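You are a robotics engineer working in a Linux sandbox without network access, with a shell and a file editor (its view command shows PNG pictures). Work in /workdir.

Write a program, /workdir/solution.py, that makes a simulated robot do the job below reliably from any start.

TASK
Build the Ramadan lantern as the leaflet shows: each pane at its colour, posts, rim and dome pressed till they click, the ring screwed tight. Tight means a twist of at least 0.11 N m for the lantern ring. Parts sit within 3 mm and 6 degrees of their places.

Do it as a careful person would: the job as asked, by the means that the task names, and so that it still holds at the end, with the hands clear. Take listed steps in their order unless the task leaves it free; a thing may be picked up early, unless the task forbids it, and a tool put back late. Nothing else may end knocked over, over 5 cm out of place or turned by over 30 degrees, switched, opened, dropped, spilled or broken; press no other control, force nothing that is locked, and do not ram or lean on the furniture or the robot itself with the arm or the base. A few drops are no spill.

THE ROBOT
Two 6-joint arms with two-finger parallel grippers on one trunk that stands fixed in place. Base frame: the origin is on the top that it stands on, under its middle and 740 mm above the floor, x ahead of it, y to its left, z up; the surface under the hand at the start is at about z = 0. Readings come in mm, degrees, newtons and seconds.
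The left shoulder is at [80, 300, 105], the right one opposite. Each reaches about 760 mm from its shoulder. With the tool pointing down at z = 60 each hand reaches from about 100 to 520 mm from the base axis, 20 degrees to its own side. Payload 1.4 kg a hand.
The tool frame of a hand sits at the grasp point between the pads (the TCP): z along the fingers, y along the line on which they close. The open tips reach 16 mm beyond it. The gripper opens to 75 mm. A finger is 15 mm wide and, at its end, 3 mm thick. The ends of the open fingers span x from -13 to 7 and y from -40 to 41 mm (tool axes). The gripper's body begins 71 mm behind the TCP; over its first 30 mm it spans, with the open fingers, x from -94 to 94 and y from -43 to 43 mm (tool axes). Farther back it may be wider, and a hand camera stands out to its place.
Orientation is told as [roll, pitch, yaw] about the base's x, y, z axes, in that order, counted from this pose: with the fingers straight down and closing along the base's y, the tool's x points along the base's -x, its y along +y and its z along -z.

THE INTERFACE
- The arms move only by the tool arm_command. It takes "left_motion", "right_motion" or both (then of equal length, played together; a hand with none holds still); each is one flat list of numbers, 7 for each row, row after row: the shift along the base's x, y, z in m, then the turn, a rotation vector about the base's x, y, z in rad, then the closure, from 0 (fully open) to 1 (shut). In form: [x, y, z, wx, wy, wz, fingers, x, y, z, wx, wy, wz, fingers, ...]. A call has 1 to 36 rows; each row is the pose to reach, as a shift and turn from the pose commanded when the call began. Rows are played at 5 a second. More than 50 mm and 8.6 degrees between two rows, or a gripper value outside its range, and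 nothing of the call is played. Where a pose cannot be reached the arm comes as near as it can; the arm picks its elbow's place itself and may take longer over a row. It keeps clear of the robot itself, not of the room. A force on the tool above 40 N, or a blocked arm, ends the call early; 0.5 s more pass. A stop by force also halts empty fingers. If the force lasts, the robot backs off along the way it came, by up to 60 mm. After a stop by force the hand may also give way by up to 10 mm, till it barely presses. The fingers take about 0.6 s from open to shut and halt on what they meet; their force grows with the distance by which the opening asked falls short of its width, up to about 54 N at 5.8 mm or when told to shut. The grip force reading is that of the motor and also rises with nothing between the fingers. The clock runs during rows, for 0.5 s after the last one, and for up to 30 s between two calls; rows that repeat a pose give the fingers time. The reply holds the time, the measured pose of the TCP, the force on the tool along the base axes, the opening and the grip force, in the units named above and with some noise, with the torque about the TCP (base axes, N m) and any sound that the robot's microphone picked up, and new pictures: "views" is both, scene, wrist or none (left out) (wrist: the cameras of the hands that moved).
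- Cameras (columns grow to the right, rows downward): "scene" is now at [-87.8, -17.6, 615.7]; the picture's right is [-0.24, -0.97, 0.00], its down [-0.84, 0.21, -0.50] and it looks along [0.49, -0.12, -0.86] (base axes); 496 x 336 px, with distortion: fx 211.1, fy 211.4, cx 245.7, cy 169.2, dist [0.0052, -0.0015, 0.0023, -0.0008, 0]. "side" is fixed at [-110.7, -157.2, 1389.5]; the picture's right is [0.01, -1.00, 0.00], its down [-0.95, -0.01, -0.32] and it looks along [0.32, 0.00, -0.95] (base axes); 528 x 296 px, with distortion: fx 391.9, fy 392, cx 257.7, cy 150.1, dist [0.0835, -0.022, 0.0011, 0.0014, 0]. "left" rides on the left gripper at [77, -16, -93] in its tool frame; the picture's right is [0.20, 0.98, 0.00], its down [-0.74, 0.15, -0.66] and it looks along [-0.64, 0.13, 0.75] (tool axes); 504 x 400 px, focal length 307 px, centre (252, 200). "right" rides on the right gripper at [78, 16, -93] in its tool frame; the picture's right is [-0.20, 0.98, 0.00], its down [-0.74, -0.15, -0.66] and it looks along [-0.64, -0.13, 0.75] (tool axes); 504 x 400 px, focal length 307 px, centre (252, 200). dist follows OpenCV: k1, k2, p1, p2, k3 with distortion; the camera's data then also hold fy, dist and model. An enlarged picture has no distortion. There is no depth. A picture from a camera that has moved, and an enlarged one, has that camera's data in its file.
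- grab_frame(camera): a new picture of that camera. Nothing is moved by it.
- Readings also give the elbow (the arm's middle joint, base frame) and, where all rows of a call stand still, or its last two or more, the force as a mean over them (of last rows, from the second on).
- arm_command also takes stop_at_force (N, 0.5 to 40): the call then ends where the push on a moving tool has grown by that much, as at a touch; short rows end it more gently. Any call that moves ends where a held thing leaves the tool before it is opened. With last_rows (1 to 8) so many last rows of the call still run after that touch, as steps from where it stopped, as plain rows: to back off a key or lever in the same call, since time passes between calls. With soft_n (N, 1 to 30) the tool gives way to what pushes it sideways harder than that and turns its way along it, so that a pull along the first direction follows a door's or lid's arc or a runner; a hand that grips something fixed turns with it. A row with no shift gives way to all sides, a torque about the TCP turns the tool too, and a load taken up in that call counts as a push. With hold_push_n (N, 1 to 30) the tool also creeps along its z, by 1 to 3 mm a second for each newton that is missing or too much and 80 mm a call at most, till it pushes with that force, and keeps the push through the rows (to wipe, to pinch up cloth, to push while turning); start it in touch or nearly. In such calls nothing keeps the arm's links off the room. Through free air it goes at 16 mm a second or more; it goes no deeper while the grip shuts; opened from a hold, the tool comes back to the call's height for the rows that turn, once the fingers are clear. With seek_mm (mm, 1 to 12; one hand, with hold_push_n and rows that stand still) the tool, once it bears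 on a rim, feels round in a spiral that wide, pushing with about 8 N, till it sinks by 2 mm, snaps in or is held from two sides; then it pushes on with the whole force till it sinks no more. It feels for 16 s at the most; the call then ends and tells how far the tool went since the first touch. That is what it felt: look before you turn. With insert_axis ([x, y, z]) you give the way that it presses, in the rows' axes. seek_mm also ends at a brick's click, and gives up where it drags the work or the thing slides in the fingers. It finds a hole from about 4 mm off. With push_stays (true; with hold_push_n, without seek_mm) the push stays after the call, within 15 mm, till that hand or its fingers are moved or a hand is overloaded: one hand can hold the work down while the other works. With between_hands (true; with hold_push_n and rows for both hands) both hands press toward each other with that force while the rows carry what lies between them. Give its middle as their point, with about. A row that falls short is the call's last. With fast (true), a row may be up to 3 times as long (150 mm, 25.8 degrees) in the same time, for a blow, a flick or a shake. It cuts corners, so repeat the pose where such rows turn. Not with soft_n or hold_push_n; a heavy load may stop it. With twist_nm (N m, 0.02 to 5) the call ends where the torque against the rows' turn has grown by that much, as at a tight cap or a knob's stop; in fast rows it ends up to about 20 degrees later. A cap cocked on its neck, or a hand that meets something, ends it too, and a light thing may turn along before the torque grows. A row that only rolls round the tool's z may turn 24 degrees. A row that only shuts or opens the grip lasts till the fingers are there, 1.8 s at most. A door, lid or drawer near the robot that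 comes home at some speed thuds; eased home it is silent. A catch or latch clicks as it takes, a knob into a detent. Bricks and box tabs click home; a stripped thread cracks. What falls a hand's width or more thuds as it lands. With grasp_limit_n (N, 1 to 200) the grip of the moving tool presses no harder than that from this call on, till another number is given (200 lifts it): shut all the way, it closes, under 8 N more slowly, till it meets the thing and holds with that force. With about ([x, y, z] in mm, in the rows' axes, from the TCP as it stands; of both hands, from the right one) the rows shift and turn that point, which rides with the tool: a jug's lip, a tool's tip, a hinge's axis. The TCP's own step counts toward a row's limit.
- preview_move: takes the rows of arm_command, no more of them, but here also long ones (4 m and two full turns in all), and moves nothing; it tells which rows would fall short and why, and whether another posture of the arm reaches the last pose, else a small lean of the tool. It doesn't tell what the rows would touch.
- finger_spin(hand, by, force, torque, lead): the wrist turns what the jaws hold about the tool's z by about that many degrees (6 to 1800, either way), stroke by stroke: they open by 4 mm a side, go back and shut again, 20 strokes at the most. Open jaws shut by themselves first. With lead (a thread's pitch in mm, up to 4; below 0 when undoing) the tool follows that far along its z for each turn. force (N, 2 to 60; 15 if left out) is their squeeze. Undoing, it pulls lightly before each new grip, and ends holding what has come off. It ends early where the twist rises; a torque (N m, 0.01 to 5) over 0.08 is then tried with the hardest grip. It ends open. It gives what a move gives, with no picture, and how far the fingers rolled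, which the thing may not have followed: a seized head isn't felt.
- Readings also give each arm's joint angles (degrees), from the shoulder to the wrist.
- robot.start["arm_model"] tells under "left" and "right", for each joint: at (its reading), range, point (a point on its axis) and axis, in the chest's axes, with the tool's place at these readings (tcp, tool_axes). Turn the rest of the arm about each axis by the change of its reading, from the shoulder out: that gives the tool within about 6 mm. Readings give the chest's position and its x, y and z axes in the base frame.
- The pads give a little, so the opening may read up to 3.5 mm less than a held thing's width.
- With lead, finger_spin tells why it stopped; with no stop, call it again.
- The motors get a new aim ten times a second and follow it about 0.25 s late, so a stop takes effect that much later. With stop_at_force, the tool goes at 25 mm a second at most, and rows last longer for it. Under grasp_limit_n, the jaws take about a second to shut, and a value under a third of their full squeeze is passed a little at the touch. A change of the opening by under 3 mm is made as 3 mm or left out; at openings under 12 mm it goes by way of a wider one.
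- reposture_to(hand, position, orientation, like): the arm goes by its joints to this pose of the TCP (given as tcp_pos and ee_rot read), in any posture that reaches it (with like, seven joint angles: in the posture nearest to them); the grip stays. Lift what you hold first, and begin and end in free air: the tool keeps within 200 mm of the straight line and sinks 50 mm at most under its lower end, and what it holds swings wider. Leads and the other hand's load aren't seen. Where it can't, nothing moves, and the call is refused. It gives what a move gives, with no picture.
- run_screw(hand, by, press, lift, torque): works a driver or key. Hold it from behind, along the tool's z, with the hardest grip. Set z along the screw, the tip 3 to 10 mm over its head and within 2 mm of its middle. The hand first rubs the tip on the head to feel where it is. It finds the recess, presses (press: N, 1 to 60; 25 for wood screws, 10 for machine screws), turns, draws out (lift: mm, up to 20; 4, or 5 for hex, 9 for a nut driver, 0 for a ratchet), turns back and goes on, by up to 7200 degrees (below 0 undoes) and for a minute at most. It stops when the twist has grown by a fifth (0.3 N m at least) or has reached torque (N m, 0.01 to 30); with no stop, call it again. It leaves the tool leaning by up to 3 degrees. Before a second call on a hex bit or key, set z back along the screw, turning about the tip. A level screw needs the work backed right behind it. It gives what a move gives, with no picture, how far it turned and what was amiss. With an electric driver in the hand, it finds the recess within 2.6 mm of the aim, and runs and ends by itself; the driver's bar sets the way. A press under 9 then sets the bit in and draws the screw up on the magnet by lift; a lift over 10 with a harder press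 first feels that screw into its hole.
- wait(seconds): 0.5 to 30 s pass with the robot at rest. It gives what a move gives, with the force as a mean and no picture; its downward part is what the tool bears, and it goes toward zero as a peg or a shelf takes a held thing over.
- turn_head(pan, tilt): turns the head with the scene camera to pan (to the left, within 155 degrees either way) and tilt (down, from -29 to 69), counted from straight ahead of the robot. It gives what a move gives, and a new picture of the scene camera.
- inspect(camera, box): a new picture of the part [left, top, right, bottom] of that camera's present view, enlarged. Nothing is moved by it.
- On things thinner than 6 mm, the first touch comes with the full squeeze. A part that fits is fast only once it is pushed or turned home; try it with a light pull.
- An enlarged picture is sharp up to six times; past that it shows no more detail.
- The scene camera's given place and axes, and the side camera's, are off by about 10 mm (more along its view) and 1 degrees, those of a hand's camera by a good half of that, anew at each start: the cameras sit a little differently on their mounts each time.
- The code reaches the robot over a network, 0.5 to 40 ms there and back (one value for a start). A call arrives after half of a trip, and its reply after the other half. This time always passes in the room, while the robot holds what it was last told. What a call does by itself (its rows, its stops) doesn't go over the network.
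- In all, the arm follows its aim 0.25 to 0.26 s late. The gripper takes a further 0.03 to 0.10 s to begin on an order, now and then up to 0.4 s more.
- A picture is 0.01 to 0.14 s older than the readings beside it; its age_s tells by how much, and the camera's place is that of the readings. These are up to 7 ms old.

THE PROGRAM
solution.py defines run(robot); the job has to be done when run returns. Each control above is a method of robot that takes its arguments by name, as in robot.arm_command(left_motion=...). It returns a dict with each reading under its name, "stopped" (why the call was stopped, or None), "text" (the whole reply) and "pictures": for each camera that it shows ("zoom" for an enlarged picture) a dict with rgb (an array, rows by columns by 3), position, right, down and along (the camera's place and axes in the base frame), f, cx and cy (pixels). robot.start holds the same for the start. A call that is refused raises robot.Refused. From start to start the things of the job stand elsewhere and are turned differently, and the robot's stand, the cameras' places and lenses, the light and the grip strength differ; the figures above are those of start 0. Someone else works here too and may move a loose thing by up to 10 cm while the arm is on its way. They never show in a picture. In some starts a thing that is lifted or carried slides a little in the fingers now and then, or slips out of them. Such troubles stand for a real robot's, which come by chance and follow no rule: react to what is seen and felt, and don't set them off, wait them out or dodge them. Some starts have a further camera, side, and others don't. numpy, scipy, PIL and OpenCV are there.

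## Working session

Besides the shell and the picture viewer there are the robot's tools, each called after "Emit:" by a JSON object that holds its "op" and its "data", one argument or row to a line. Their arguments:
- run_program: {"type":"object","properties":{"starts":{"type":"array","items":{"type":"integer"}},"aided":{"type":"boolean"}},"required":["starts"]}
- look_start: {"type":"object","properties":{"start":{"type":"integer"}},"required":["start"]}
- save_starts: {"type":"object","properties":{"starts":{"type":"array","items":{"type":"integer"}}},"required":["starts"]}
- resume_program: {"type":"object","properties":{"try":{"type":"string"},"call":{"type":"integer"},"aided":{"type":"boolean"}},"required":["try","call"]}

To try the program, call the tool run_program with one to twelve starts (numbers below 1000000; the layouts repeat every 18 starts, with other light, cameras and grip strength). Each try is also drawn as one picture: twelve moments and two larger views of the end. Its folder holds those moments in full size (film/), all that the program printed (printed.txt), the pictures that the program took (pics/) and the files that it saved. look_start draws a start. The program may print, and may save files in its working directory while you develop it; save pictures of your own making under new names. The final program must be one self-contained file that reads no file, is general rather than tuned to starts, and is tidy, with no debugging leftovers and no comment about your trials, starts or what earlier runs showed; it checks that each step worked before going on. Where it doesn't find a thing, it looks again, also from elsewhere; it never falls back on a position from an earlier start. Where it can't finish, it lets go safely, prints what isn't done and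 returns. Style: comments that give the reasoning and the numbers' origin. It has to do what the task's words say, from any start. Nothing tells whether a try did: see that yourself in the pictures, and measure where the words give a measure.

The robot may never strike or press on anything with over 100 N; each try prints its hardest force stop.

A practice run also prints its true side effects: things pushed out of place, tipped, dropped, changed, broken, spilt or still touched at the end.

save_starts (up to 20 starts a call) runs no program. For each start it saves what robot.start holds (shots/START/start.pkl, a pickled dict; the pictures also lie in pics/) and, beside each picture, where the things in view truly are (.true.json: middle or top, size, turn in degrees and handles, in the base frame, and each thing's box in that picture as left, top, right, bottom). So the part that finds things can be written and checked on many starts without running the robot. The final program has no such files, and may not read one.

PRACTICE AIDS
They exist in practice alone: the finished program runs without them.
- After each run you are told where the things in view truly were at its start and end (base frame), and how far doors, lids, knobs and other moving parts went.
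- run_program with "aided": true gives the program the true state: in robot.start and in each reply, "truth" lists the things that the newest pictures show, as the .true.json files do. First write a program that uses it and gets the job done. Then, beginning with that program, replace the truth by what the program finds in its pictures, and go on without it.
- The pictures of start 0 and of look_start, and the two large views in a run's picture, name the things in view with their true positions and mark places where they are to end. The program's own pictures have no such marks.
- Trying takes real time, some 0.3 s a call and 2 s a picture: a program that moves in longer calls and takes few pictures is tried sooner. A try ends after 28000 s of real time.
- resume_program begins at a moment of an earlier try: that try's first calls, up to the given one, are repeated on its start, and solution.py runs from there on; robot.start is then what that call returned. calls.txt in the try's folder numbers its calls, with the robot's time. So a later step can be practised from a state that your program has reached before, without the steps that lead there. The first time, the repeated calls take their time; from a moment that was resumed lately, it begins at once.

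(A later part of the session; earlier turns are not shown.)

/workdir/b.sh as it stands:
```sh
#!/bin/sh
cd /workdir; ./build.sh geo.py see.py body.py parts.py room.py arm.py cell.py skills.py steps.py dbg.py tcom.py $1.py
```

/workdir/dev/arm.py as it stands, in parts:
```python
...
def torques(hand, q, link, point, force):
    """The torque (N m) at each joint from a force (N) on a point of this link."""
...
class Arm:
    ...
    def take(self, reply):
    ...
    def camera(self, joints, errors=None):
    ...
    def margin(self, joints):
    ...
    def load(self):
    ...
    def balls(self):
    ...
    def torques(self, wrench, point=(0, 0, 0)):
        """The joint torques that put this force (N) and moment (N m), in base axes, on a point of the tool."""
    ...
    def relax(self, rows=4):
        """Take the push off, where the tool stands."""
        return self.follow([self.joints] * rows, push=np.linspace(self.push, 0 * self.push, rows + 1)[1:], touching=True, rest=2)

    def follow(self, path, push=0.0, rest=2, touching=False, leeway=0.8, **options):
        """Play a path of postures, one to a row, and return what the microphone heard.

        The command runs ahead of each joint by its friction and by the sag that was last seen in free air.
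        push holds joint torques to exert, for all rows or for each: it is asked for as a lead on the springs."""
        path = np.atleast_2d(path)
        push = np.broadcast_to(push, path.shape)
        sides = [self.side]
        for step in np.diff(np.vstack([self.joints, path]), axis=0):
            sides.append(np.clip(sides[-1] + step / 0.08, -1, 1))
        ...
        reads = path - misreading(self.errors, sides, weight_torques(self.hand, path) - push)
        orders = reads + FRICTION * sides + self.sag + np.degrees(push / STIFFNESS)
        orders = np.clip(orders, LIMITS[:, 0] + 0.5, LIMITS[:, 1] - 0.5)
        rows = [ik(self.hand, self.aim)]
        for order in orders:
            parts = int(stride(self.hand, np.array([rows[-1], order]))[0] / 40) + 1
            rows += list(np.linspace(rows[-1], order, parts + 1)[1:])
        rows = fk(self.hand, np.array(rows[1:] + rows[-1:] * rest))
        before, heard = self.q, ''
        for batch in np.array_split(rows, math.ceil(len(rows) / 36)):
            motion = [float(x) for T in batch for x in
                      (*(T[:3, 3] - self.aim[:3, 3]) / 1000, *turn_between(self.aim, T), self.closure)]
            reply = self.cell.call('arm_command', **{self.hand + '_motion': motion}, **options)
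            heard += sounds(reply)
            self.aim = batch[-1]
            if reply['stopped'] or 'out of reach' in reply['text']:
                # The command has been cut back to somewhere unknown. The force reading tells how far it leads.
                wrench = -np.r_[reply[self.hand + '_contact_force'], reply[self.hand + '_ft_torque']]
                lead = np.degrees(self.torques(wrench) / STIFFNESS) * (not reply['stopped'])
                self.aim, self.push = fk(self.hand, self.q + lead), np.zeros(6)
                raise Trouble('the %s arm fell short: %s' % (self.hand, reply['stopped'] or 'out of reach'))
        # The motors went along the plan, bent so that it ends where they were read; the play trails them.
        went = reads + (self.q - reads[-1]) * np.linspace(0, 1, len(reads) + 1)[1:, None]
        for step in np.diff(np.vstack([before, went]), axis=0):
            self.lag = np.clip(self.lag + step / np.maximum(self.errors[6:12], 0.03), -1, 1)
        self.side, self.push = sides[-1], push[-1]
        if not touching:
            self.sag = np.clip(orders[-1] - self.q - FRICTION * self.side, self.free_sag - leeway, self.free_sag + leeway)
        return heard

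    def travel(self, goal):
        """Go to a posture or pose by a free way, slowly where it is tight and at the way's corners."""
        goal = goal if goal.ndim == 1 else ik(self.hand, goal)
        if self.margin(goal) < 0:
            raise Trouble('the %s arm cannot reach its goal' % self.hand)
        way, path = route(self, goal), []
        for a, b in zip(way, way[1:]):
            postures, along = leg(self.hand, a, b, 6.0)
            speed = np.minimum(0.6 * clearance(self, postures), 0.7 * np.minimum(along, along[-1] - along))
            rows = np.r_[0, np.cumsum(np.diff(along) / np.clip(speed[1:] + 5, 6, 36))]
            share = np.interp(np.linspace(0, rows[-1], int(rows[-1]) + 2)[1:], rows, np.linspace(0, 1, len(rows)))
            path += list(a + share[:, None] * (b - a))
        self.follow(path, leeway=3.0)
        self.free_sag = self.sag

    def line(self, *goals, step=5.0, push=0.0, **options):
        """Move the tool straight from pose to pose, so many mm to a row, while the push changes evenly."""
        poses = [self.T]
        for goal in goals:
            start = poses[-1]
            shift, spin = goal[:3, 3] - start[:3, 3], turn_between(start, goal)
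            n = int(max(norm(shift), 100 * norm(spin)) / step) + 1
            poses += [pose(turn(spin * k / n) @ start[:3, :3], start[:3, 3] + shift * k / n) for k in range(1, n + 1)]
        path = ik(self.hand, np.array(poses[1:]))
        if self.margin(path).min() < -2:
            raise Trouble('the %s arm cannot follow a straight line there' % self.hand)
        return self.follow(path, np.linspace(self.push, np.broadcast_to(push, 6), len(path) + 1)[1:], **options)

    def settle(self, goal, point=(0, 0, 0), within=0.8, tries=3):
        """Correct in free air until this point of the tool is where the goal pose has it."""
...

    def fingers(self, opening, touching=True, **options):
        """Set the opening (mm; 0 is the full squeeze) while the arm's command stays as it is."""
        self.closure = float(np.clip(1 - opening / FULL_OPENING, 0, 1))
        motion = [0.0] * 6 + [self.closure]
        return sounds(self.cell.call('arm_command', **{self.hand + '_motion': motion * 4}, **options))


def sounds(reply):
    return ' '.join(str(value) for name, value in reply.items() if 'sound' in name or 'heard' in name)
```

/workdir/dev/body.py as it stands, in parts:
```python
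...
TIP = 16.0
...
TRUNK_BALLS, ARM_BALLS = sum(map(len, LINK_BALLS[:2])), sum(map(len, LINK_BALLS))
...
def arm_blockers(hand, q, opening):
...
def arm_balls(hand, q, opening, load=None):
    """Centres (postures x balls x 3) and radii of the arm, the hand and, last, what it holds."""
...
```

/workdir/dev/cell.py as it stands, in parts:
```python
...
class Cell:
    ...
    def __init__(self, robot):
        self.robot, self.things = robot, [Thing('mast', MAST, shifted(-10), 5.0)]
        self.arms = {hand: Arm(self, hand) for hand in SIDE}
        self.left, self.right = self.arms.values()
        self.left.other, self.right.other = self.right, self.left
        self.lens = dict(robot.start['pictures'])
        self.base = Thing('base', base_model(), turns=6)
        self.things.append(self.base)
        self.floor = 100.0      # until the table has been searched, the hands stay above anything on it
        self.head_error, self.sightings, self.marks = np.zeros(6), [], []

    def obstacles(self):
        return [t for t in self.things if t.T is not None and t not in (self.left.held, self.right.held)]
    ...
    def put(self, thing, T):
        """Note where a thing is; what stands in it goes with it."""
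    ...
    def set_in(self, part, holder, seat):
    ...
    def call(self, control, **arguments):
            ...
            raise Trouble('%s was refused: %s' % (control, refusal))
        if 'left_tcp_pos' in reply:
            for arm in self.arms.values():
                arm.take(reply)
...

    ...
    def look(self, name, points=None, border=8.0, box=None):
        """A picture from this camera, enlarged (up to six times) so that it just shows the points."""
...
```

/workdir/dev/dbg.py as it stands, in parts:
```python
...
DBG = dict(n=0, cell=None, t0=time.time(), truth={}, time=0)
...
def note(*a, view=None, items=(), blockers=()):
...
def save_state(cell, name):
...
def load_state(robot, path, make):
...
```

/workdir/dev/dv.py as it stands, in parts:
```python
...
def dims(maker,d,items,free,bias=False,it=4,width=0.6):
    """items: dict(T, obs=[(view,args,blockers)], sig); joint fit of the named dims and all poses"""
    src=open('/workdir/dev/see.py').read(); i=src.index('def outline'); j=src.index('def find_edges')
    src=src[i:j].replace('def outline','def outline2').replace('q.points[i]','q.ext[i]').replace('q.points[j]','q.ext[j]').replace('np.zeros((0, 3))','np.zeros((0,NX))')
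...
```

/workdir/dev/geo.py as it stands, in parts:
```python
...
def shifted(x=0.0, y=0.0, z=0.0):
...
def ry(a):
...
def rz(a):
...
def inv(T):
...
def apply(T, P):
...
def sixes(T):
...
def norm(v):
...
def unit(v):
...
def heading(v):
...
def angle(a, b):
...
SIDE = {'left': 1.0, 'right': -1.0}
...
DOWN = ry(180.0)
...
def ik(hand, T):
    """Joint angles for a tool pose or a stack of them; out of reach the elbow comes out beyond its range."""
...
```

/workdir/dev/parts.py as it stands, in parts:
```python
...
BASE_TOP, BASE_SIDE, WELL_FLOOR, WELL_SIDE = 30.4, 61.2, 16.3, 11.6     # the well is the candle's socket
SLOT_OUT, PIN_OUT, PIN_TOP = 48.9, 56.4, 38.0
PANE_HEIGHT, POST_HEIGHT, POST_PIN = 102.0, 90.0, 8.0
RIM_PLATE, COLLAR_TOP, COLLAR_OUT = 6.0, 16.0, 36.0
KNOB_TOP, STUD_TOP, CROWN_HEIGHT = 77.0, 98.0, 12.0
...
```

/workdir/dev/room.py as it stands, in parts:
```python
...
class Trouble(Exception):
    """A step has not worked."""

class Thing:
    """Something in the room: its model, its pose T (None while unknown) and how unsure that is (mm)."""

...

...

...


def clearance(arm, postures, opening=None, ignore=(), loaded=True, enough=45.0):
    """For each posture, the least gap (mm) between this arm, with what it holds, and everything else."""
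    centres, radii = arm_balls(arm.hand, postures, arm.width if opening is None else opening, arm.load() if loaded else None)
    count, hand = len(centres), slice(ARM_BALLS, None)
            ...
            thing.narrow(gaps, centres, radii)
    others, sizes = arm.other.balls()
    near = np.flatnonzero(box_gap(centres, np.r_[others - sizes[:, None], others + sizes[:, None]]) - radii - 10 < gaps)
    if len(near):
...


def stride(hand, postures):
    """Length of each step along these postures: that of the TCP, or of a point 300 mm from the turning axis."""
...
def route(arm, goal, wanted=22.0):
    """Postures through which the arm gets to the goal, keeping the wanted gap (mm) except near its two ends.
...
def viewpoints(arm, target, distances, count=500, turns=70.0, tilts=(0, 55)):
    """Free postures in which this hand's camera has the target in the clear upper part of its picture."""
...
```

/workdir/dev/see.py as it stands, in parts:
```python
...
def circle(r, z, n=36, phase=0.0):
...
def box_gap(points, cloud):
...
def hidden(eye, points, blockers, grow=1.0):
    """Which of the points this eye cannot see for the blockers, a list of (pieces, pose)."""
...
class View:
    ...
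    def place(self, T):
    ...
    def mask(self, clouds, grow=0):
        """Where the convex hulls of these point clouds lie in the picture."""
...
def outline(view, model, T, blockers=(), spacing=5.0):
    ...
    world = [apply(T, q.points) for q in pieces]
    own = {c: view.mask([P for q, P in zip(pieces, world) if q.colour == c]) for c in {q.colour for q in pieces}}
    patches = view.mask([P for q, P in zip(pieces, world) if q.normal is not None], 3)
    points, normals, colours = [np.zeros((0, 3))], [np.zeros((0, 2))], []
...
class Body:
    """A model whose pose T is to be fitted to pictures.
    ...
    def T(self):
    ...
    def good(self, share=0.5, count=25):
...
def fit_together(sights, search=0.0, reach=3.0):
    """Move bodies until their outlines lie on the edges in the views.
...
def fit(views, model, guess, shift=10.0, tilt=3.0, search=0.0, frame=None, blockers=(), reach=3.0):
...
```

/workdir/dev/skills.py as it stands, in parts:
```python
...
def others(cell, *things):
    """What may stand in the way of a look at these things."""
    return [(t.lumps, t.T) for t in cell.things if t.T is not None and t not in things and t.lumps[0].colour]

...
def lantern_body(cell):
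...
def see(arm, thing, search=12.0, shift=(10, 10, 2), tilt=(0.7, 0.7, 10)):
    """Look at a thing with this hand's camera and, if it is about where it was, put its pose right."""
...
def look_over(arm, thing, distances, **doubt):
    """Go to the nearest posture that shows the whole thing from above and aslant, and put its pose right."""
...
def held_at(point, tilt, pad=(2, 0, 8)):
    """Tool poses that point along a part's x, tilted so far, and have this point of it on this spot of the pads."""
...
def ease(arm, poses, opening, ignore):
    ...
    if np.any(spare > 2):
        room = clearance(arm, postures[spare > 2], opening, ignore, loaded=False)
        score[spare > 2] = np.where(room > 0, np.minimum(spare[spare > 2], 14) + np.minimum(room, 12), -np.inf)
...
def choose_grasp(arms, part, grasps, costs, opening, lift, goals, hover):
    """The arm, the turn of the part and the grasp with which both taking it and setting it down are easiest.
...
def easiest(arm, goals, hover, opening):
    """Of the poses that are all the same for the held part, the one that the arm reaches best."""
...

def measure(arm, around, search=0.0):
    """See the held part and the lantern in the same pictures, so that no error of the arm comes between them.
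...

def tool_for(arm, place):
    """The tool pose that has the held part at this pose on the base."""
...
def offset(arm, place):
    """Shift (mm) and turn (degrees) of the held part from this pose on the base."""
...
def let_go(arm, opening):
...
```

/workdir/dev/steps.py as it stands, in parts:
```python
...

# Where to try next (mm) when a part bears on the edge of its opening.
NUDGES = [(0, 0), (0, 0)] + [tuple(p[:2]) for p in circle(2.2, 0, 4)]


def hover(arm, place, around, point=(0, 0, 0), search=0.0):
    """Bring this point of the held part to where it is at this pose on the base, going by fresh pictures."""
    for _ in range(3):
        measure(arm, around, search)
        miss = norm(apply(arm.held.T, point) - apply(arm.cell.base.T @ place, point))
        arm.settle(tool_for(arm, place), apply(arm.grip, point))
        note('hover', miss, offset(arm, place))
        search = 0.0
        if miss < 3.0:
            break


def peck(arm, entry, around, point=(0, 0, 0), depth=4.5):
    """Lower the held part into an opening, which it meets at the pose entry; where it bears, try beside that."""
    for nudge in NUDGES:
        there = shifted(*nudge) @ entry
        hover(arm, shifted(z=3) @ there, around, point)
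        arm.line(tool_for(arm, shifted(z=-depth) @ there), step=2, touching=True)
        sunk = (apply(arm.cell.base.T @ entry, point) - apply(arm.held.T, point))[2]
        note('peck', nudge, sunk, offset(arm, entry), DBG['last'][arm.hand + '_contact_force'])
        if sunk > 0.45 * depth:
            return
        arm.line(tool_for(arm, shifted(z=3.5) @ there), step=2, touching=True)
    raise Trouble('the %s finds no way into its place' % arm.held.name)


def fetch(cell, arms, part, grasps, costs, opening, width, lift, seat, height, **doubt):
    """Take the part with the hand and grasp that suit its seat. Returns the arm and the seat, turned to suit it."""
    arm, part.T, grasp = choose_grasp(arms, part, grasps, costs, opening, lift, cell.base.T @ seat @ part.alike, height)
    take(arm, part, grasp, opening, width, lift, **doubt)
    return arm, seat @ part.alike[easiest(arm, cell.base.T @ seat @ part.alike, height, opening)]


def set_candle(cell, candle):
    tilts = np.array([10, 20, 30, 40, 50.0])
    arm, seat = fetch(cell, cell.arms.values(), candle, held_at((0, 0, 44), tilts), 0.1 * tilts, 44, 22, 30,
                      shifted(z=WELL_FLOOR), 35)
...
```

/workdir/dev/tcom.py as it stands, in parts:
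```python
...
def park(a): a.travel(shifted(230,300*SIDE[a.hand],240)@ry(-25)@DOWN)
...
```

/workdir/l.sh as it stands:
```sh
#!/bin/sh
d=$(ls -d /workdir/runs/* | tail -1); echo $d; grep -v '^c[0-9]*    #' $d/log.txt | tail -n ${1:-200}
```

View /workdir/tmp/a.png

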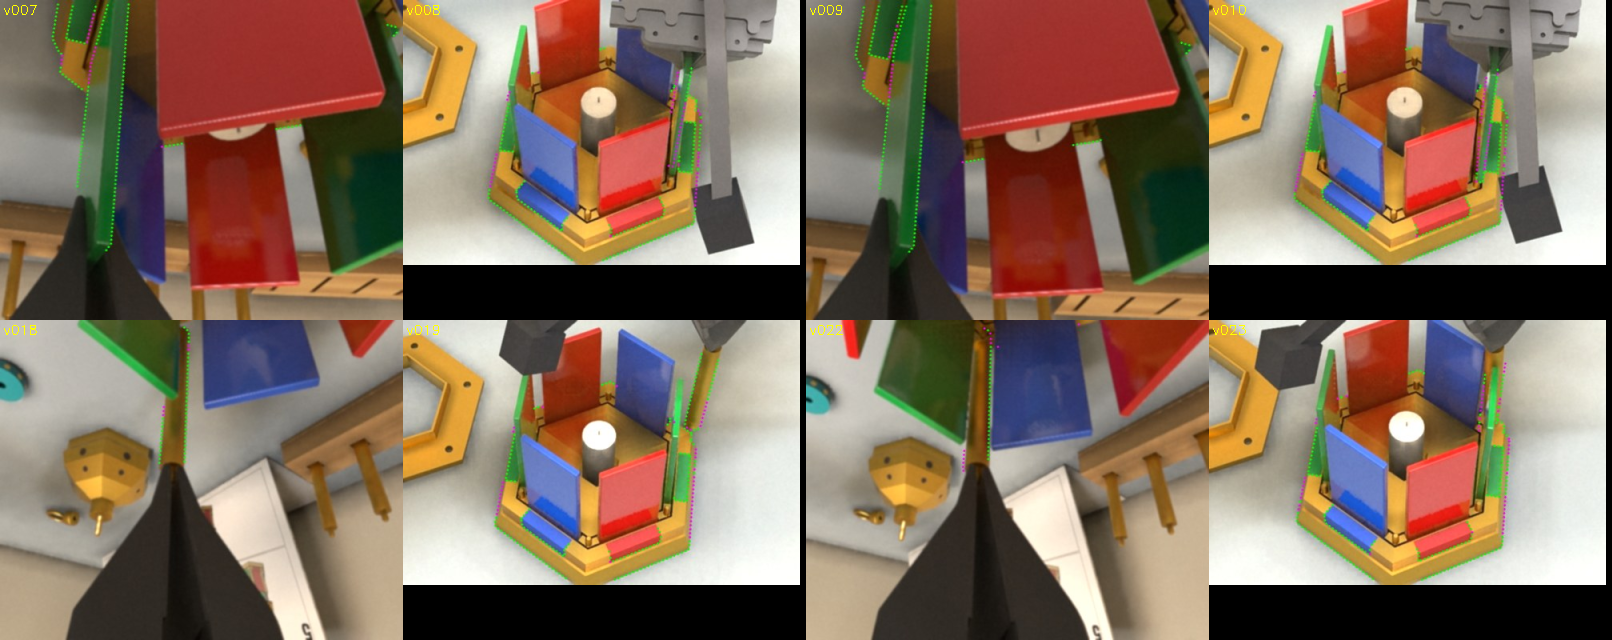

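```bash
cd /workdir
python3 - <<'E'
p='dev/room.py'; s=open(p).read()
s=s.replace('''def clearance(arm, postures, opening=None, ignore=(), loaded=True, enough=45.0):
    """For each posture, the least gap (mm) between this arm, with what it holds, and everything else."""
''','''def arms_apart(arm, postures, enough=60.0):
    """For each posture, the least gap (mm) between the two arms."""
    centres, radii = arm_balls(arm.hand, postures, arm.width, arm.load())
    gaps = np.full(centres.shape[:2], enough)
    radii = np.broadcast_to(radii * 1.15 + arm.slack + 10, gaps.shape)
    others, sizes = arm.other.balls()
    cloud = np.r_[others - sizes[:, None], others + sizes[:, None]]
    near = box_gap(centres.reshape(-1, 3).T, cloud).reshape(gaps.shape) - radii < enough
    if near.any():
        gaps[near] = np.minimum((cdist(others, centres[near]) - sizes[:, None]).min(0) - radii[near], enough)
    return gaps.min(1)


def clearance(arm, postures, opening=None, ignore=(), loaded=True, alone=False, enough=45.0):
    """For each posture, the least gap (mm) between this arm, with what it holds, and everything else."""
''')
i=s.index("    others, sizes = arm.other.balls()\n    near = np.flatnonzero"); j=s.index('def stride')
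s=s[:i]+"    return np.minimum(gaps.reshape(count, -1).min(1), enough if alone else arms_apart(arm, postures))\n\n\n"+s[j:]
open(p,'w').write(s)

p='dev/arm.py'; s=open(p).read()
s=s.replace('''        way, path = route(self, goal), []
''','''        if arms_apart(self, np.linspace(self.joints, goal, 8)[1:]).min() < 30 and not parking:
            self.other.park()
        way, path = route(self, goal), []
''').replace("def travel(self, goal):","def travel(self, goal, parking=False):")
s=s.replace('''    def line(self''','''    def park(self):
        """Go high above this arm's own side of the table, out of the other's way."""
        home = ik(self.hand, shifted(230, 300 * SIDE[self.hand], 240) @ ry(-25) @ DOWN)
        if np.abs(self.joints - home).max() > 5:
            self.travel(home, parking=True)

    def line(self''')
s=s.replace("before, heard = self.q, ''","before = self.q").replace("            heard += sounds(reply)\n","").replace("        return heard\n","")
s=s.replace(", and return what the microphone heard","")
s=s.replace("return sounds(self.cell.call('arm_command', **{self.hand + '_motion': motion * 4}, **options))","self.cell.call('arm_command', **{self.hand + '_motion': motion * 4}, **options)")
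s=s.replace("return self.follow(","self.follow(").replace("def fingers(self, opening, touching=True, **options)","def fingers(self, opening, **options)")
s=s[:s.index("\n\ndef sounds")]+"\n\n"
open(p,'w').write(s)

p='dev/cell.py'; s=open(p).read()
s=s.replace("        if 'left_tcp_pos' in reply:\n","        self.heard += str(reply.get('heard', ''))\n        if 'left_tcp_pos' in reply:\n")
s=s.replace("        self.head_error, self.sightings, self.marks = np.zeros(6), [], []\n","        self.head_error, self.sightings, self.marks = np.zeros(6), [], []\n        self.heard = ''\n")
open(p,'w').write(s)

p='dev/see.py'; s=open(p).read()
s=s.replace('''    own = {c: view.mask([P for q, P in zip(pieces, world) if q.colour == c]) for c in {q.colour for q in pieces}}
''','''    # Where the model borders on its own colour, there is no edge to be seen.
    around = list(zip(pieces, world)) + [(q, apply(B, q.points)) for lumps, B in blockers for q in lumps]
    own = {c: view.mask([P for q, P in around if q.colour == c]) for c in {q.colour for q in pieces}}
''')
open(p,'w').write(s)

p='dev/skills.py'; s=open(p).read()
s=s.replace("ignore, loaded=False)","ignore, loaded=False, alone=True)")
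s=s.replace("return [(t.lumps, t.T) for t in cell.things","return [(t.model, t.T) for t in cell.things")
i=s.index("def measure("); j=s.index('def tool_for')
s=s[:i]+'''def watch(arm, target):
    """Bring the other hand's camera to where it sees this spot past the lantern and across the holder's own view."""
    cell, other = arm.cell, arm.other
    choices = np.vstack([other.joints, viewpoints(other, target, (190, 330), 1200, 80, (15, 75))])
    blockers = others(cell, arm.held) + arm_blockers(arm.hand, arm.joints, arm.width)
    spots, own = target + np.vstack([circle(7, 2, 6), circle(7, 18, 6)]), unit((target - cell.camera(arm.hand)[:3, 3])[:2])
    cameras = other.camera(choices)
    sight = target - cameras[:, :3, 3]
    sight /= np.linalg.norm(sight, axis=1, keepdims=True)
    score = np.abs(sight[:, 0] * own[1] - sight[:, 1] * own[0]) - np.abs(sight[:, 2] + 0.5) \\
        - 0.003 * np.linalg.norm(choices - other.joints, axis=1) + 0.02 * np.minimum(arms_apart(other, choices), 50)
    score[0] += 0.3 if angle(sight[0], cameras[0, :3, :3] @ (0, -0.2, 1)) < 20 else -9
    shortlist = np.argsort(-score)[:60]
    shown = np.array([1 - hidden(T[:3, 3], spots, blockers).mean() for T in cameras[shortlist]])
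    best = shortlist[np.argmax(score[shortlist] + 2.5 * shown)]
    note('watch', best, len(choices), sight[best], score[best], shown[list(shortlist).index(best)])
    if best:
        other.travel(choices[best], parking=True)


def measure(arm, part, search=0.0):
    """See the part and the lantern in the same pictures, so that no error of the arm comes between them.

    One camera tells little of a slide along its line of sight, so all three look. Returns the part's fit."""
    cell = arm.cell
    points = np.vstack([apply(part.T, part.points), apply(cell.base.T, cell.base.points)])
    lantern, loose = lantern_body(cell), 2.0 if search else 1.0
    body = Body(part.model, part.T, loose * np.array([1.3, 0.4, 1.3]), loose * np.array([0.5, 1.3, 0.5]),
                arm.T @ shifted(2, 0, 8), others(cell, part))
    near = cell.look(arm.hand, points)
    sights = [(near, lantern, None), (near, body, None)]
    for name in ('scene', arm.other.hand):
        far, seen = cell.look(name, points), lantern_body(cell)
        fit_together([(far, seen, None)], 8)
        note('  far', name, seen.x[:3], seen.share, seen.count)
        if seen.good(0.5, 50):
            far.place(inv(seen.motion) @ far.T)
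            sights.append((far, body, lantern))
    fit_together(sights, search)
    note('lantern', lantern.x[:3], np.degrees(lantern.x[3:]), lantern.share, lantern.count)
    note('held', body.x[:3], np.degrees(body.x[3:]), body.share, body.count, 'rel', inv(lantern.T) @ body.T)
    for v, _, _ in sights[2:]: v.place(lantern.motion @ v.T)
    cell.put(cell.base, lantern.T)
    for v, _, _ in sights[1:]: note('  ', view=v, items=[(part.model, body.T, others(cell, part)), (lantern.model, lantern.T, lantern.blockers)])
    if body.good(0.3):
        part.T = body.T
        if arm.held is part:
            arm.grip = inv(arm.T) @ body.T
    return body


'''+s[j:]
open(p,'w').write(s)

p='dev/steps.py'; s=open(p).read()
i=s.index("# Where to try next"); 
s=s[:i]+'''# Where to try next (mm) when a part bears on the edge of its opening.
NUDGES = [(0, 0), (0, 0)] + [tuple(p[:2]) for p in circle(2.2, 0, 4)]


def bring(arm, place, point=(0, 0, 0)):
    """Carry the held part to this pose on the base, and get the other hand to watch this point of it."""
    arm.travel(tool_for(arm, place))
    watch(arm, apply(arm.cell.base.T @ place, point))
    if not measure(arm, arm.held, 6).good(0.3):
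        raise Trouble('the %s is not seen in the hand' % arm.held.name)


def hover(arm, place, point=(0, 0, 0)):
    """Bring this point of the held part to where it is at this pose on the base, going by fresh pictures."""
    arm.line(tool_for(arm, place))
    for _ in range(3):
        measure(arm, arm.held)
        miss = norm(apply(arm.held.T, point) - apply(arm.cell.base.T @ place, point))
        arm.settle(tool_for(arm, place), apply(arm.grip, point), tries=2)
        note('hover', miss, offset(arm, place))
        if miss < 3.0:
            break


def pecks(arm, entry, point=(0, 0, 0), depth=4.5):
    """Lower the held part into an opening, which it meets at the pose entry; where it bears, try beside that.

    Yields each time that the part has sunk in, and goes on trying for as long as it is asked to."""
    for nudge in NUDGES:
        there = shifted(*nudge) @ entry
        hover(arm, shifted(z=3) @ there, point)
        arm.line(tool_for(arm, shifted(z=-depth) @ there), step=2, touching=True)
        sunk = (apply(arm.cell.base.T @ entry, point) - apply(arm.held.T, point))[2]
        note('peck', nudge, sunk, offset(arm, entry), DBG['last'][arm.hand + '_contact_force'])
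        if sunk > 0.45 * depth:
            yield
        arm.line(shifted(z=max(4 - offset(arm, entry)[2], 2)) @ arm.T, step=3, touching=True)
    raise Trouble('the %s finds no way into its place' % arm.held.name)


def fetch(cell, arms, part, grasps, costs, opening, width, lift, seat, height, **doubt):
    """Take the part with the hand and grasp that suit its seat. Returns the arm and the seat, turned to suit it."""
    arm, part.T, grasp = choose_grasp(arms, part, grasps, costs, opening, lift, cell.base.T @ seat @ part.alike, height)
    take(arm, part, grasp, opening, width, lift, **doubt)
    cell.heard = ''
    return arm, seat @ part.alike[easiest(arm, cell.base.T @ seat @ part.alike, height, opening)]


def press(arm, seat, point, forces):
    """Press the held part straight down at this point of it, harder and harder, until it clicks."""
    for force in forces:
        there = shifted(z=-max(offset(arm, seat)[2], 0) - 1) @ arm.T
        arm.line(there, step=1, push=arm.torques(np.r_[-force * Z, 0, 0, 0], apply(arm.grip, point)), touching=True)
        note('press', force, arm.cell.heard, offset(arm, seat), DBG['last'][arm.hand + '_contact_force'], arm.width)
        if 'snap' in arm.cell.heard:
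            break
    arm.relax()
    return 'snap' in arm.cell.heard


def leave(arm, seat, opening):
    """Let go of the part and see that it sits in its place."""
    part = let_go(arm, opening)
    measure(arm, part)
    note('LEFT', part.name, sixes(inv(arm.cell.base.T @ seat) @ part.T))
    arm.cell.set_in(part, arm.cell.base, seat)


def set_candle(cell, candle):
    tilts = np.array([10, 20, 30, 40, 50.0])
    arm, seat = fetch(cell, cell.arms.values(), candle, held_at((0, 0, 44), tilts), 0.3 * tilts, 44, 22, 30,
                      shifted(z=WELL_FLOOR), 35)
    bring(arm, shifted(z=35) @ seat)
    next(pecks(arm, shifted(z=10) @ seat))
    arm.line(tool_for(arm, shifted(z=-4) @ seat), step=2, touching=True)
    leave(arm, seat, 40)


def set_pane(cell, pane, slot):
    tilts = np.array([15, 20, 25, 30, 35, 40, 50.0])
    arm, seat = fetch(cell, cell.arms.values(), pane, held_at((0, 0, PANE_HEIGHT - 12), tilts), 0.4 * tilts, 22, 4, 30,
                      rz(60 * slot + 30) @ shifted(SLOT_OUT, 0, WELL_FLOOR) @ rz(90), 30, search=8, shift=(4, 4, 2), tilt=(2, 2, 3))

    def slanted(along, height, slant=6.0):
        return seat @ shifted(21 + along, 0, height) @ ry(slant) @ shifted(-21)

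    top, corner = BASE_TOP - WELL_FLOOR, (21, 0, 0)
    bring(arm, shifted(z=32) @ seat)
    next(pecks(arm, slanted(-3, top - 0.5), corner))
    arm.line(*[tool_for(arm, T) for T in (slanted(4, top - 4.5), slanted(4, top - 4.5, 0), slanted(0, top - 8, 0))], step=2, touching=True)
    note('upright', offset(arm, seat), DBG['last'][arm.hand + '_contact_force'])
    arm.line(tool_for(arm, shifted(z=-3) @ seat), step=2, touching=True)
    leave(arm, seat, 14)


def set_post(cell, post, corner):
    tilts = np.array([10, 15, 20, 25, 30, 35, 40.0])
    grasps = held_at((0, 0, POST_HEIGHT + 4 * np.tan(np.radians(tilts))), tilts, (3, 0, TIP))
    arm, seat = fetch(cell, cell.arms.values(), post, grasps, 0.4 * tilts, 9, 4.6, 30,
                      rz(60 * corner) @ shifted(PIN_OUT, 0, BASE_TOP), 15, bear=2.0, search=8, shift=(4, 4, 2), tilt=(1.5, 1.5, 0.1))
    outward = seat[:3, 3] * (1, 1, 0) / PIN_OUT
    bring(arm, shifted(*(14 * outward + 15 * Z)) @ seat)
    for _ in pecks(arm, shifted(z=PIN_TOP - BASE_TOP) @ seat):
        if press(arm, seat, (0, 0, 0), (12, 24)):
            break
    leave(arm, seat, 12)


def set_rim(cell, rim):
    tilts = np.array([10, 20, 30, 40.0])
    grasps = np.vstack([held_at((0, side * COLLAR_OUT, RIM_PLATE + 1.5), tilts, (7, 0, TIP)) for side in (1, -1)])
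    arm, seat = fetch(cell, cell.arms.values(), rim, grasps, 0.4 * np.tile(tilts, 2), 16, 2.5, 30,
                      shifted(z=BASE_TOP + POST_HEIGHT), 18)
    bring(arm, shifted(z=18) @ seat)
    for _ in pecks(arm, shifted(z=POST_PIN) @ seat):
        if press(arm, seat, arm.held.T[:3, :3].T @ (apply(arm.T, (3, 0, 12)) - arm.held.T[:3, 3]), (5, 10, 15, 20, 25, 30)):
            break
        raise Trouble('no snap')
    leave(arm, seat, 14)
'''
open(p,'w').write(s)
E
cat > dev/t15.py <<'E'
def main(robot):
    cell=load_state(robot,'/workdir/runs/026_start12/state_post0.pkl',make)
    for k in range(1,4):
        set_post(cell,cell.posts[k],k)
        save_state(cell,'post%d'%k)
E
./b.sh t15
```

```text
(no output)
```

Emit:
{"op": "resume_program", "data": {
  "try": "026_start12",
  "call": 425,
  "aided": true
}}

```text
start 12: the program ran to its end; ended at 920 s after 71 calls; force stops 0; side effects: fl post3 is still touched; picture: runs/027_start12/film.png
truly, at the start (base frame, mm): lantern base middle [335.0, -110.0, 19.0], turned -87.0 degrees; lantern candle middle [337.0, 400.0, 29.0], turned -149.0 degrees; red pane middle [461.0, 346.0, 56.0], turned 10.0 degrees; green pane middle [475.0, 268.0, 56.0], turned 10.0 degrees; blue pane middle [488.0, 189.0, 56.0], turned 10.0 degrees; red pane middle [468.0, 307.0, 56.0], turned 10.0 degrees; green pane middle [481.0, 228.0, 56.0], turned 10.0 degrees; blue pane middle [495.0, 149.0, 56.0], turned 10.0 degrees; lantern crown middle [174.0, -211.0, 6.0], turned -109.0 degrees; lantern post middle [452.0, 92.0, 54.0], turned -92.0 degrees; lantern post middle [451.0, 52.0, 54.0], turned -92.0 degrees; lantern post middle [449.0, 12.0, 54.0], turned -92.0 degrees; lantern post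 middle [448.0, -28.0, 54.0], turned -92.0 degrees; lantern post middle [447.0, -68.0, 54.0], turned -92.0 degrees; lantern post middle [445.0, -108.0, 54.0], turned -92.0 degrees; lantern rim middle [295.0, 138.0, 8.0], turned 111.0 degrees
truly, at the end (base frame, mm): lantern base middle [232.0, -12.0, 19.0], turned -67.0 degrees; lantern candle middle [232.0, -12.0, 45.0], turned 127.0 degrees; red pane middle [187.0, -31.0, 67.0], turned -67.0 degrees; green pane middle [225.0, -60.0, 67.0], turned -8.0 degrees; blue pane middle [193.0, 17.0, 67.0], turned -127.0 degrees; red pane middle [276.0, 7.0, 67.0], turned -67.0 degrees; green pane middle [237.0, 36.0, 67.0], turned -7.0 degrees; blue pane middle [269.0, -40.0, 67.0], turned -127.0 degrees; lantern crown middle [174.0, -211.0, 6.0], turned -109.0 degrees; lantern post middle [254.0, -64.0, 79.0], turned -145.0 degrees; lantern post middle [287.0, -19.0, 79.0], turned -138.0 degrees; lantern post middle [265.0, 32.0, 79.0], turned -83.0 degrees; lantern post middle [205.0, 55.0, 88.0], turned -84.0 degrees; lantern post middle [447.0, -68.0, 54.0], turned -92.0 degrees; lantern post middle [445.0, -108.0, 54.0], turned -92.0 degrees; lantern rim middle [295.0, 138.0, 8.0], turned 111.0 degrees
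state post1 454 sim 849.2
state post2 484 sim 894.0
route:735 < route:734 < route:734 < travel:884 < watch:1242 < bring:1321 < set_post:1415 < main:1525 Trouble('the left arm finds no free way')
real 558 sim 920 calls 496 arm 235 pics 18
```

```bash
cd /workdir; ./l.sh 300 | grep -v -e 'lantern' -e lifted -e '  far' | cut -c1-150 | head -70
```

```text
/workdir/runs/027_start12
c425 grasp post 36.17 left [ -2.65 0. 107.52 180. 20. 180. ] 
c427 see post [451.37 56.18 2.11 0.13 -0.03 -32.39] [-0.84 -0.3 -2.82 -0.4 -0.33 0. ] 1.00 110 #1
c429 see post [451.85 55.81 1.75 0.11 0.19 -32.39] [ 0.6 -0.06 -0.36 -0.02 0.22 -0. ] 1.00 93 #2
c433 at grasp [ 1.28 -0.59 0.31 0.05 0.22 0.05] 
c434 closed 2.90 50.70 
c436 watch 1 103 [ 0.46 0.8 -0.39] 1.40 1.00 
c440 held [-1.44 0.32 0.28] [ 0.11 0.71 -0.13] 0.92 136 rel [35.26 59.99 39.67 -0.56 1.66 -0.04] 
c444 held [-0.43 -0.45 0.28] [ 0.21 -0.11 -0.01] 0.66 72 rel [26.36 51.17 41.25 -0.14 -0.08 0.33] 
c446 hover 2.97 [-0.42 0.69 -0.04 0.05 0.01 0.01] 
c447 peck [0. 0.] 4.82 [-0.73 0.38 -4.73 0.03 -0.17 0.17] [0.9, -1.1, 0.9] 
c448   TEXT None ['heard: snap'] ['stopped', 'text', 'time', 'heard', 'truth', 'pictures'] 
c448 press 12 snap [ 1.72 0.25 1.81 0.23 -1.18 0.13] [0.6, -1.8, 12.6] 2.90 
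c454 held [1.19 0.02 1.07] [ 0.1 1.97 -0.05] 0.95 113 rel [28.49 48.67 31.04 0.11 -0.06 0.3 ] 
c454 LEFT post [ 0.29 -0.18 0.64 0.11 -0.06 0.3 ] 
c454 grasp post 34.19 right [ -4.04 0. 107.63 180. 25. 180. ] 
c457 see post [454.87 10.14 3.51 0.06 0.23 42.61] [-0.79 -7.22 -0.94 -0.37 0.66 -0. ] 1.00 105 #12
c459 see post [454.09 9.36 3.03 0.13 0.62 42.61] [-1.11 -0.05 -0.49 0.07 0.4 -0. ] 0.98 110 #13
c463 at grasp [-1.77 -0.22 0.6 0.01 -0.91 -0.06] 
c464 closed 2.90 51.10 
c466 watch 14 100 [ 0.34 -0.86 -0.38] 1.49 1.00 
c470 held [0.17 0.16 0.8 ] [-0.21 1.04 0.1 ] 0.89 95 rel [-37.18 56.66 39.26 0.15 2.15 120.22] 
c474 held [0.01 0.18 0.63] [-0.39 -0.39 0.19] 0.55 28 rel [-27.64 47.65 42.32 0.49 -0.24 120.38] 
c476 hover 1.86 [ 3.23 -0.05 1.39 0.29 -0.37 -0.23] 
c477 peck [0. 0.] 4.33 [-0.19 -0.11 -5.93 -0.09 -0.05 -0.04] [1.3, 2.4, 2.2] 
c478   TEXT None ['heard: snap'] ['stopped', 'text', 'time', 'heard', 'truth', 'pictures'] 
c478 press 12 snap [ 1.76 0.04 2.03 -0.14 -1.1 0.07] [0.6, -0.5, 11.6] 2.90 
c484 held [1.32 0.06 0.46] [-0.19 0.83 0.09] 0.76 37 rel [-29.03 49.53 32.81 -0.24 -1.21 120.26] 
c484 LEFT post [ 1.01 0.37 2.41 -0.23 -1.22 0.26] 
c484 grasp post 35.25 right [ -2.65 0. 107.52 180. 20. 180. ] 
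c486 see post [452.29 -30.3 3.26 0.17 0.11 42.61] [-1.79 -6.95 -0.75 -0.26 0.54 -0. ] 1.00 97 #23
c488 see post [452.12 -30.46 3.01 0.19 0.57 42.61] [-0.24 -0. -0.25 0.02 0.46 -0. ] 0.99 111 #24
c492 at grasp [ 0.54 -0.41 0.34 0.04 0.05 -0.07] 
c493 closed 2.90 50.80 
c496 watch 21 32 [ 0.88 -0.24 -0.42] 1.21 1.00 
```

```bash
cd /workdir; cat > tmp/c.py <<'E'
for f in ('geo','see','body','parts','room','arm','cell','skills'): exec(open(f'/workdir/dev/{f}.py').read())
np.set_printoptions(precision=0,suppress=True,linewidth=170)
for c in ((235,-10),(260,20),(210,-20),(290,60)):
  print(c)
  for hand in ('right','left'):
    nat=heading(np.array(c)-(60,300*SIDE[hand])); out=[]
    for tilt,z in ((30,246),(40,246),(50,246),(60,246),(70,246),(80,222),(90,222)):
        h=np.arange(-120,121,2.); T=shifted(*c,z)@rz(nat+h)@held_at((0,0,0),tilt,(2,0,14))
        q=ik(hand,T); ok=margin(q)>6
        cs,r=arm_balls(hand,q,40)
        g=np.min([np.linalg.norm(cs[:,ARM_BALLS:]-cs[:,k,None],axis=2)-r[ARM_BALLS:]-r[k]-15 for k in range(TRUNK_BALLS)],axis=(0,2))
        m=(np.hypot(cs[...,0]+10,cs[...,1])-r-35).min(1)
        ok&=(g>0)&(m>5)
        out.append('%d:%s'%(tilt,(int(h[ok].min()),int(h[ok].max()),int(ok.sum()*2)) if ok.any() else None))
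    print(' ',hand,*out)
E
python3 tmp/c.py
```

```text
(235, -10)
  right 30:(-34, 34, 70) 40:(-50, 50, 102) 50:(-56, 56, 114) 60:(-58, 58, 118) 70:(-60, 60, 122) 80:(-56, 60, 116) 90:(-48, 50, 100)
  left 30:(-32, 32, 66) 40:(-50, 50, 102) 50:(-56, 56, 114) 60:(-60, 60, 122) 70:(-60, 60, 122) 80:(-62, 56, 120) 90:(-50, 44, 96)
(260, 20)
  right 30:(-28, 28, 58) 40:(-48, 48, 98) 50:(-56, 56, 114) 60:(-60, 60, 122) 70:(-62, 62, 126) 80:(-62, 62, 126) 90:(-52, 52, 106)
  left 30:(-32, 32, 66) 40:(-50, 50, 102) 50:(-56, 56, 114) 60:(-58, 58, 118) 70:(-60, 60, 122) 80:(-60, 60, 122) 90:(-50, 50, 102)
(210, -20)
  right 30:(-34, 34, 70) 40:(-48, 48, 98) 50:(-54, 54, 110) 60:(-58, 58, 118) 70:(-44, 58, 104) 80:(-42, 58, 102) 90:(-46, 46, 94)
  left 30:(-32, 32, 66) 40:(-50, 50, 102) 50:(-56, 56, 114) 60:(-60, 60, 122) 70:(-60, 42, 104) 80:(-62, 38, 102) 90:(-50, 38, 90)
(290, 60)
  right 30:(-4, 4, 10) 40:(-44, 44, 90) 50:(-54, 54, 110) 60:(-60, 60, 122) 70:(-64, 64, 130) 80:(-66, 66, 134) 90:(-56, 56, 114)
  left 30:(-34, 34, 70) 40:(-50, 50, 102) 50:(-56, 56, 114) 60:(-58, 58, 118) 70:(-58, 58, 118) 80:(-60, 60, 122) 90:(-48, 48, 98)
```

```bash
cd /workdir; python3 - <<'E'
p='dev/room.py'; s=open(p).read()
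s=s.replace('''class Thing:''','''class Stopped(Trouble):
    """A move has ended early."""


class Thing:''',1)
open(p,'w').write(s)
p='dev/arm.py'; s=open(p).read()
s=s.replace("raise Trouble('the %s arm fell short","raise Stopped('the %s arm fell short")
open(p,'w').write(s)

p='dev/skills.py'; s=open(p).read()
i=s.index("def watch("); j=s.index('def measure(')
s=s[:i]+'''def facing(camera, target):
    return angle(target - camera[:3, 3], camera[:3, :3] @ (0, -0.2, 1)) < 25


def watch(arm, target):
    """See to it that a second camera has this spot in view, past the lantern and across the holding hand's own view.

    That is the head's or the other hand's where they are, if they will do; else the other hand goes to a better place."""
    cell, other = arm.cell, arm.other
    choices = np.vstack([other.joints, other.joints, viewpoints(other, target, (190, 330), 1200, 80, (15, 75))])
    blockers = others(cell, arm.held) + arm_blockers(arm.hand, arm.joints, arm.width)
    spots, own = target + np.vstack([circle(7, 2, 6), circle(7, 18, 6)]), unit((target - cell.camera(arm.hand)[:3, 3])[:2])
    cameras = other.camera(choices)
    cameras[0] = cell.camera('scene')
    sight = target - cameras[:, :3, 3]
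    sight /= np.linalg.norm(sight, axis=1, keepdims=True)
    score = np.abs(sight[:, 0] * own[1] - sight[:, 1] * own[0]) - np.abs(sight[:, 2] + 0.5) \\
        - 0.003 * np.linalg.norm(choices - other.joints, axis=1) + 0.02 * np.minimum(arms_apart(other, choices), 50)
    score[:2] += 0.5, 0.3 if facing(cameras[1], target) else -9
    shortlist = np.union1d(np.argsort(-score)[:60], [0, 1])
    shown = np.array([1 - hidden(T[:3, 3], spots, blockers).mean() for T in cameras[shortlist]])
    for best in shortlist[np.argsort(-score[shortlist] - 2.5 * shown)[:3]]:
        note('watch', best, len(choices), sight[best], score[best], shown[list(shortlist).index(best)])
        try:
            return best < 2 or other.travel(choices[best], parking=True)
        except Trouble:
            pass


'''+s[j:]
s=s.replace('''    points = np.vstack([apply(part.T, part.points), apply(cell.base.T, cell.base.points)])
    lantern, loose = lantern_body(cell), 2.0 if search else 1.0
''','''    lantern, loose = lantern_body(cell), 2.0 if search else 1.0
    around = apply(cell.base.T, np.vstack([q.points for q in lantern.model if not q.rough]))
    points = np.vstack([apply(part.T, part.points), around[around[:, 2] > part.T[2, 3] - 125]])
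''')
s=s.replace('''    for name in ('scene', arm.other.hand):
''','''    for name in ['scene'] + [arm.other.hand] * facing(cell.camera(arm.other.hand), points.mean(0)):
''')
open(p,'w').write(s)

p='dev/steps.py'; s=open(p).read()
s=s.replace("bear=2.0, search=8","bear=2.0, search=14").replace("30, search=8, shift=(4, 4, 2), tilt=(2, 2, 3)","30, search=14, shift=(4, 4, 2), tilt=(2, 2, 3)")
s+='''

def on_axis(height, tilts):
    """Grasps on a round part with the fingertips' low corners at this height."""
    return held_at((0, 0, height + 4 * np.tan(np.radians(tilts))), tilts, (3, 0, TIP))


def set_dome(cell, dome):
    tilts = np.array([25, 30, 35, 40, 45.0])
    grasps = (rz(np.arange(0, 60, 20))[:, None] @ on_axis(63, tilts)).reshape(-1, 4, 4)
    arm, seat = fetch(cell, cell.arms.values(), dome, grasps, 0.4 * np.tile(tilts, 3), 44, 23.8, 30,
                      shifted(z=BASE_TOP + POST_HEIGHT + RIM_PLATE), 20)
    bring(arm, shifted(z=20) @ seat)
    for _ in pecks(arm, shifted(z=COLLAR_TOP - RIM_PLATE) @ seat):
        if press(arm, seat, (0, 0, 0), (5, 10, 15, 20, 25, 30)):
            break
        raise Trouble('no snap')
    leave(arm, seat, 40)


def set_crown(cell, crown):
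    tilts = np.array([30, 35, 40, 45.0])
    arm, seat = fetch(cell, cell.arms.values(), crown, on_axis(2.5, tilts), 0.4 * tilts, 52, 32, 30,
                      cell.dome.seat @ shifted(z=KNOB_TOP), 30)
    bring(arm, shifted(z=30) @ seat)
    next(pecks(arm, shifted(z=STUD_TOP - KNOB_TOP) @ seat))
    arm.line(tool_for(arm, shifted(z=-2) @ seat), step=2.5, touching=True)
    leave(arm, seat, 46)
'''
s=s.replace("grasps = held_at((0, 0, POST_HEIGHT + 4 * np.tan(np.radians(tilts))), tilts, (3, 0, TIP))","grasps = on_axis(POST_HEIGHT, tilts)")
open(p,'w').write(s)
E
cat > dev/t15.py <<'E'
def main(robot):
    cell=load_state(robot,'/workdir/runs/027_start12/state_post2.pkl',make)
    for k in range(3,6):
        set_post(cell,cell.posts[k],k)
        save_state(cell,'post%d'%k)
    look_over(cell.left,cell.rim,(220,300),search=15)
    set_rim(cell,cell.rim); save_state(cell,'rim')
    look_over(cell.right,cell.dome,(220,300),search=15)
    set_dome(cell,cell.dome); save_state(cell,'dome')
    look_over(cell.right,cell.crown,(200,280),search=15)
    set_crown(cell,cell.crown); save_state(cell,'crown')
E
./b.sh t15
```

```text
(no output)
```

Emit:
{"op": "resume_program", "data": {
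  "try": "027_start12",
  "call": 484,
  "aided": true
}}

```text
start 12: the program ran to its end; ended at 1001 s after 79 calls; force stops 0; side effects: none; picture: runs/028_start12/film.png
truly, at the start (base frame, mm): lantern base middle [335.0, -110.0, 19.0], turned -87.0 degrees; lantern candle middle [337.0, 400.0, 29.0], turned -149.0 degrees; red pane middle [461.0, 346.0, 56.0], turned 10.0 degrees; green pane middle [475.0, 268.0, 56.0], turned 10.0 degrees; blue pane middle [488.0, 189.0, 56.0], turned 10.0 degrees; red pane middle [468.0, 307.0, 56.0], turned 10.0 degrees; green pane middle [481.0, 228.0, 56.0], turned 10.0 degrees; blue pane middle [495.0, 149.0, 56.0], turned 10.0 degrees; lantern crown middle [174.0, -211.0, 6.0], turned -109.0 degrees; lantern post middle [452.0, 92.0, 54.0], turned -92.0 degrees; lantern post middle [451.0, 52.0, 54.0], turned -92.0 degrees; lantern post middle [449.0, 12.0, 54.0], turned -92.0 degrees; lantern post middle [448.0, -28.0, 54.0], turned -92.0 degrees; lantern post middle [447.0, -68.0, 54.0], turned -92.0 degrees; lantern post middle [445.0, -108.0, 54.0], turned -92.0 degrees; lantern rim middle [295.0, 138.0, 8.0], turned 111.0 degrees
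truly, at the end (base frame, mm): lantern base middle [232.0, -12.0, 19.0], turned -67.0 degrees; lantern candle middle [232.0, -12.0, 45.0], turned 127.0 degrees; red pane middle [187.0, -31.0, 67.0], turned -67.0 degrees; green pane middle [225.0, -60.0, 67.0], turned -8.0 degrees; blue pane middle [193.0, 17.0, 67.0], turned -127.0 degrees; red pane middle [276.0, 7.0, 67.0], turned -67.0 degrees; green pane middle [237.0, 36.0, 67.0], turned -7.0 degrees; blue pane middle [269.0, -40.0, 67.0], turned -127.0 degrees; lantern crown middle [174.0, -211.0, 6.0], turned -109.0 degrees; lantern post middle [254.0, -64.0, 79.0], turned -145.0 degrees; lantern post middle [287.0, -19.0, 79.0], turned -138.0 degrees; lantern post middle [265.0, 32.0, 79.0], turned -83.0 degrees; lantern post middle [210.0, 39.0, 79.0], turned -98.0 degrees; lantern post middle [176.0, -6.0, 79.0], turned -8.0 degrees; lantern post middle [445.0, -108.0, 54.0], turned -69.0 degrees; lantern rim middle [295.0, 138.0, 8.0], turned 111.0 degrees
state post3 512 sim 929.7
state post4 551 sim 977.1
take:1219 < fetch:1371 < set_post:1426 < main:1567 Trouble('the fingers missed the post')
real 522 sim 1001 calls 563 arm 263 pics 27
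```

```bash
cd /workdir; ./l.sh 400 | grep -v -e 'lantern' -e lifted -e '  far' -e TEXT -e 'held' -e 'see post' -e 'closed' | cut -c1-140 | head -70
```

```text
/workdir/runs/028_start12
c484 grasp post 35.25 right [ -2.65 0. 107.52 180. 20. 180. ] 
c492 at grasp [-0.43 0.18 0.75 0.06 0.07 -0.1 ] 
c495 watch 1 39 [ 0.14 -0.9 -0.42] 1.72 1.00 
c504 hover 2.53 [ 0.33 1.01 1.98 0.12 -0.35 0.28] 
c505 peck [0. 0.] 4.75 [ 0.82 -0.32 -4.7 0.01 -0.24 -0.29] [-0.8, -0.6, -0.2] 
c506 press 12 snap [ 1.66 -0.53 3. 0.08 -0.58 -0.48] [0.5, 1.0, 16.5] 2.90 
c512 LEFT post [-0.14 0.04 0.7 0.4 -0.08 -0.64] 
c512 grasp post 36.07 right [ -2.65 0. 107.52 180. 20. 180. ] 
c518 at grasp [ 1.27 0.05 -0.61 -0.14 -0.03 -0.04] 
c521 watch 0 68 [ 0.4 -0.01 -0.92] 1.47 1.00 
c530 hover 1.28 [-0.6 0.56 -1.4 0.12 0.03 0.12] 
c531 peck [0. 0.] 1.53 [ 1.14 -0.3 -1.53 -0.38 -0.18 0.19] [0.3, 1.1, 1.2] 
c538 hover 3.42 [-0.2 0.42 -2.39 -0.01 0.23 0.21] 
c543 hover 2.57 [-1.61 0.9 -1.65 0.26 0.33 -0.35] 
c544 peck [0. 0.] 2.74 [ 0.34 0.32 -3.57 -0.2 -0.02 0.07] [1.0, 1.1, 0.0] 
c545 press 12 snap [ 2.84 -1.92 2.48 -1.24 -0.71 0.74] [0.4, 1.1, 12.6] 2.90 
c551 LEFT post [ 0.7 -1.02 0.27 -0.69 -0.47 0.82] 
c551 grasp post 25.67 left [ -7.99 0. 107.54 180. 40. 180. ] 
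c560 at grasp [ 3.96 2.16 3.74 0.09 0.29 -0.17] 
```

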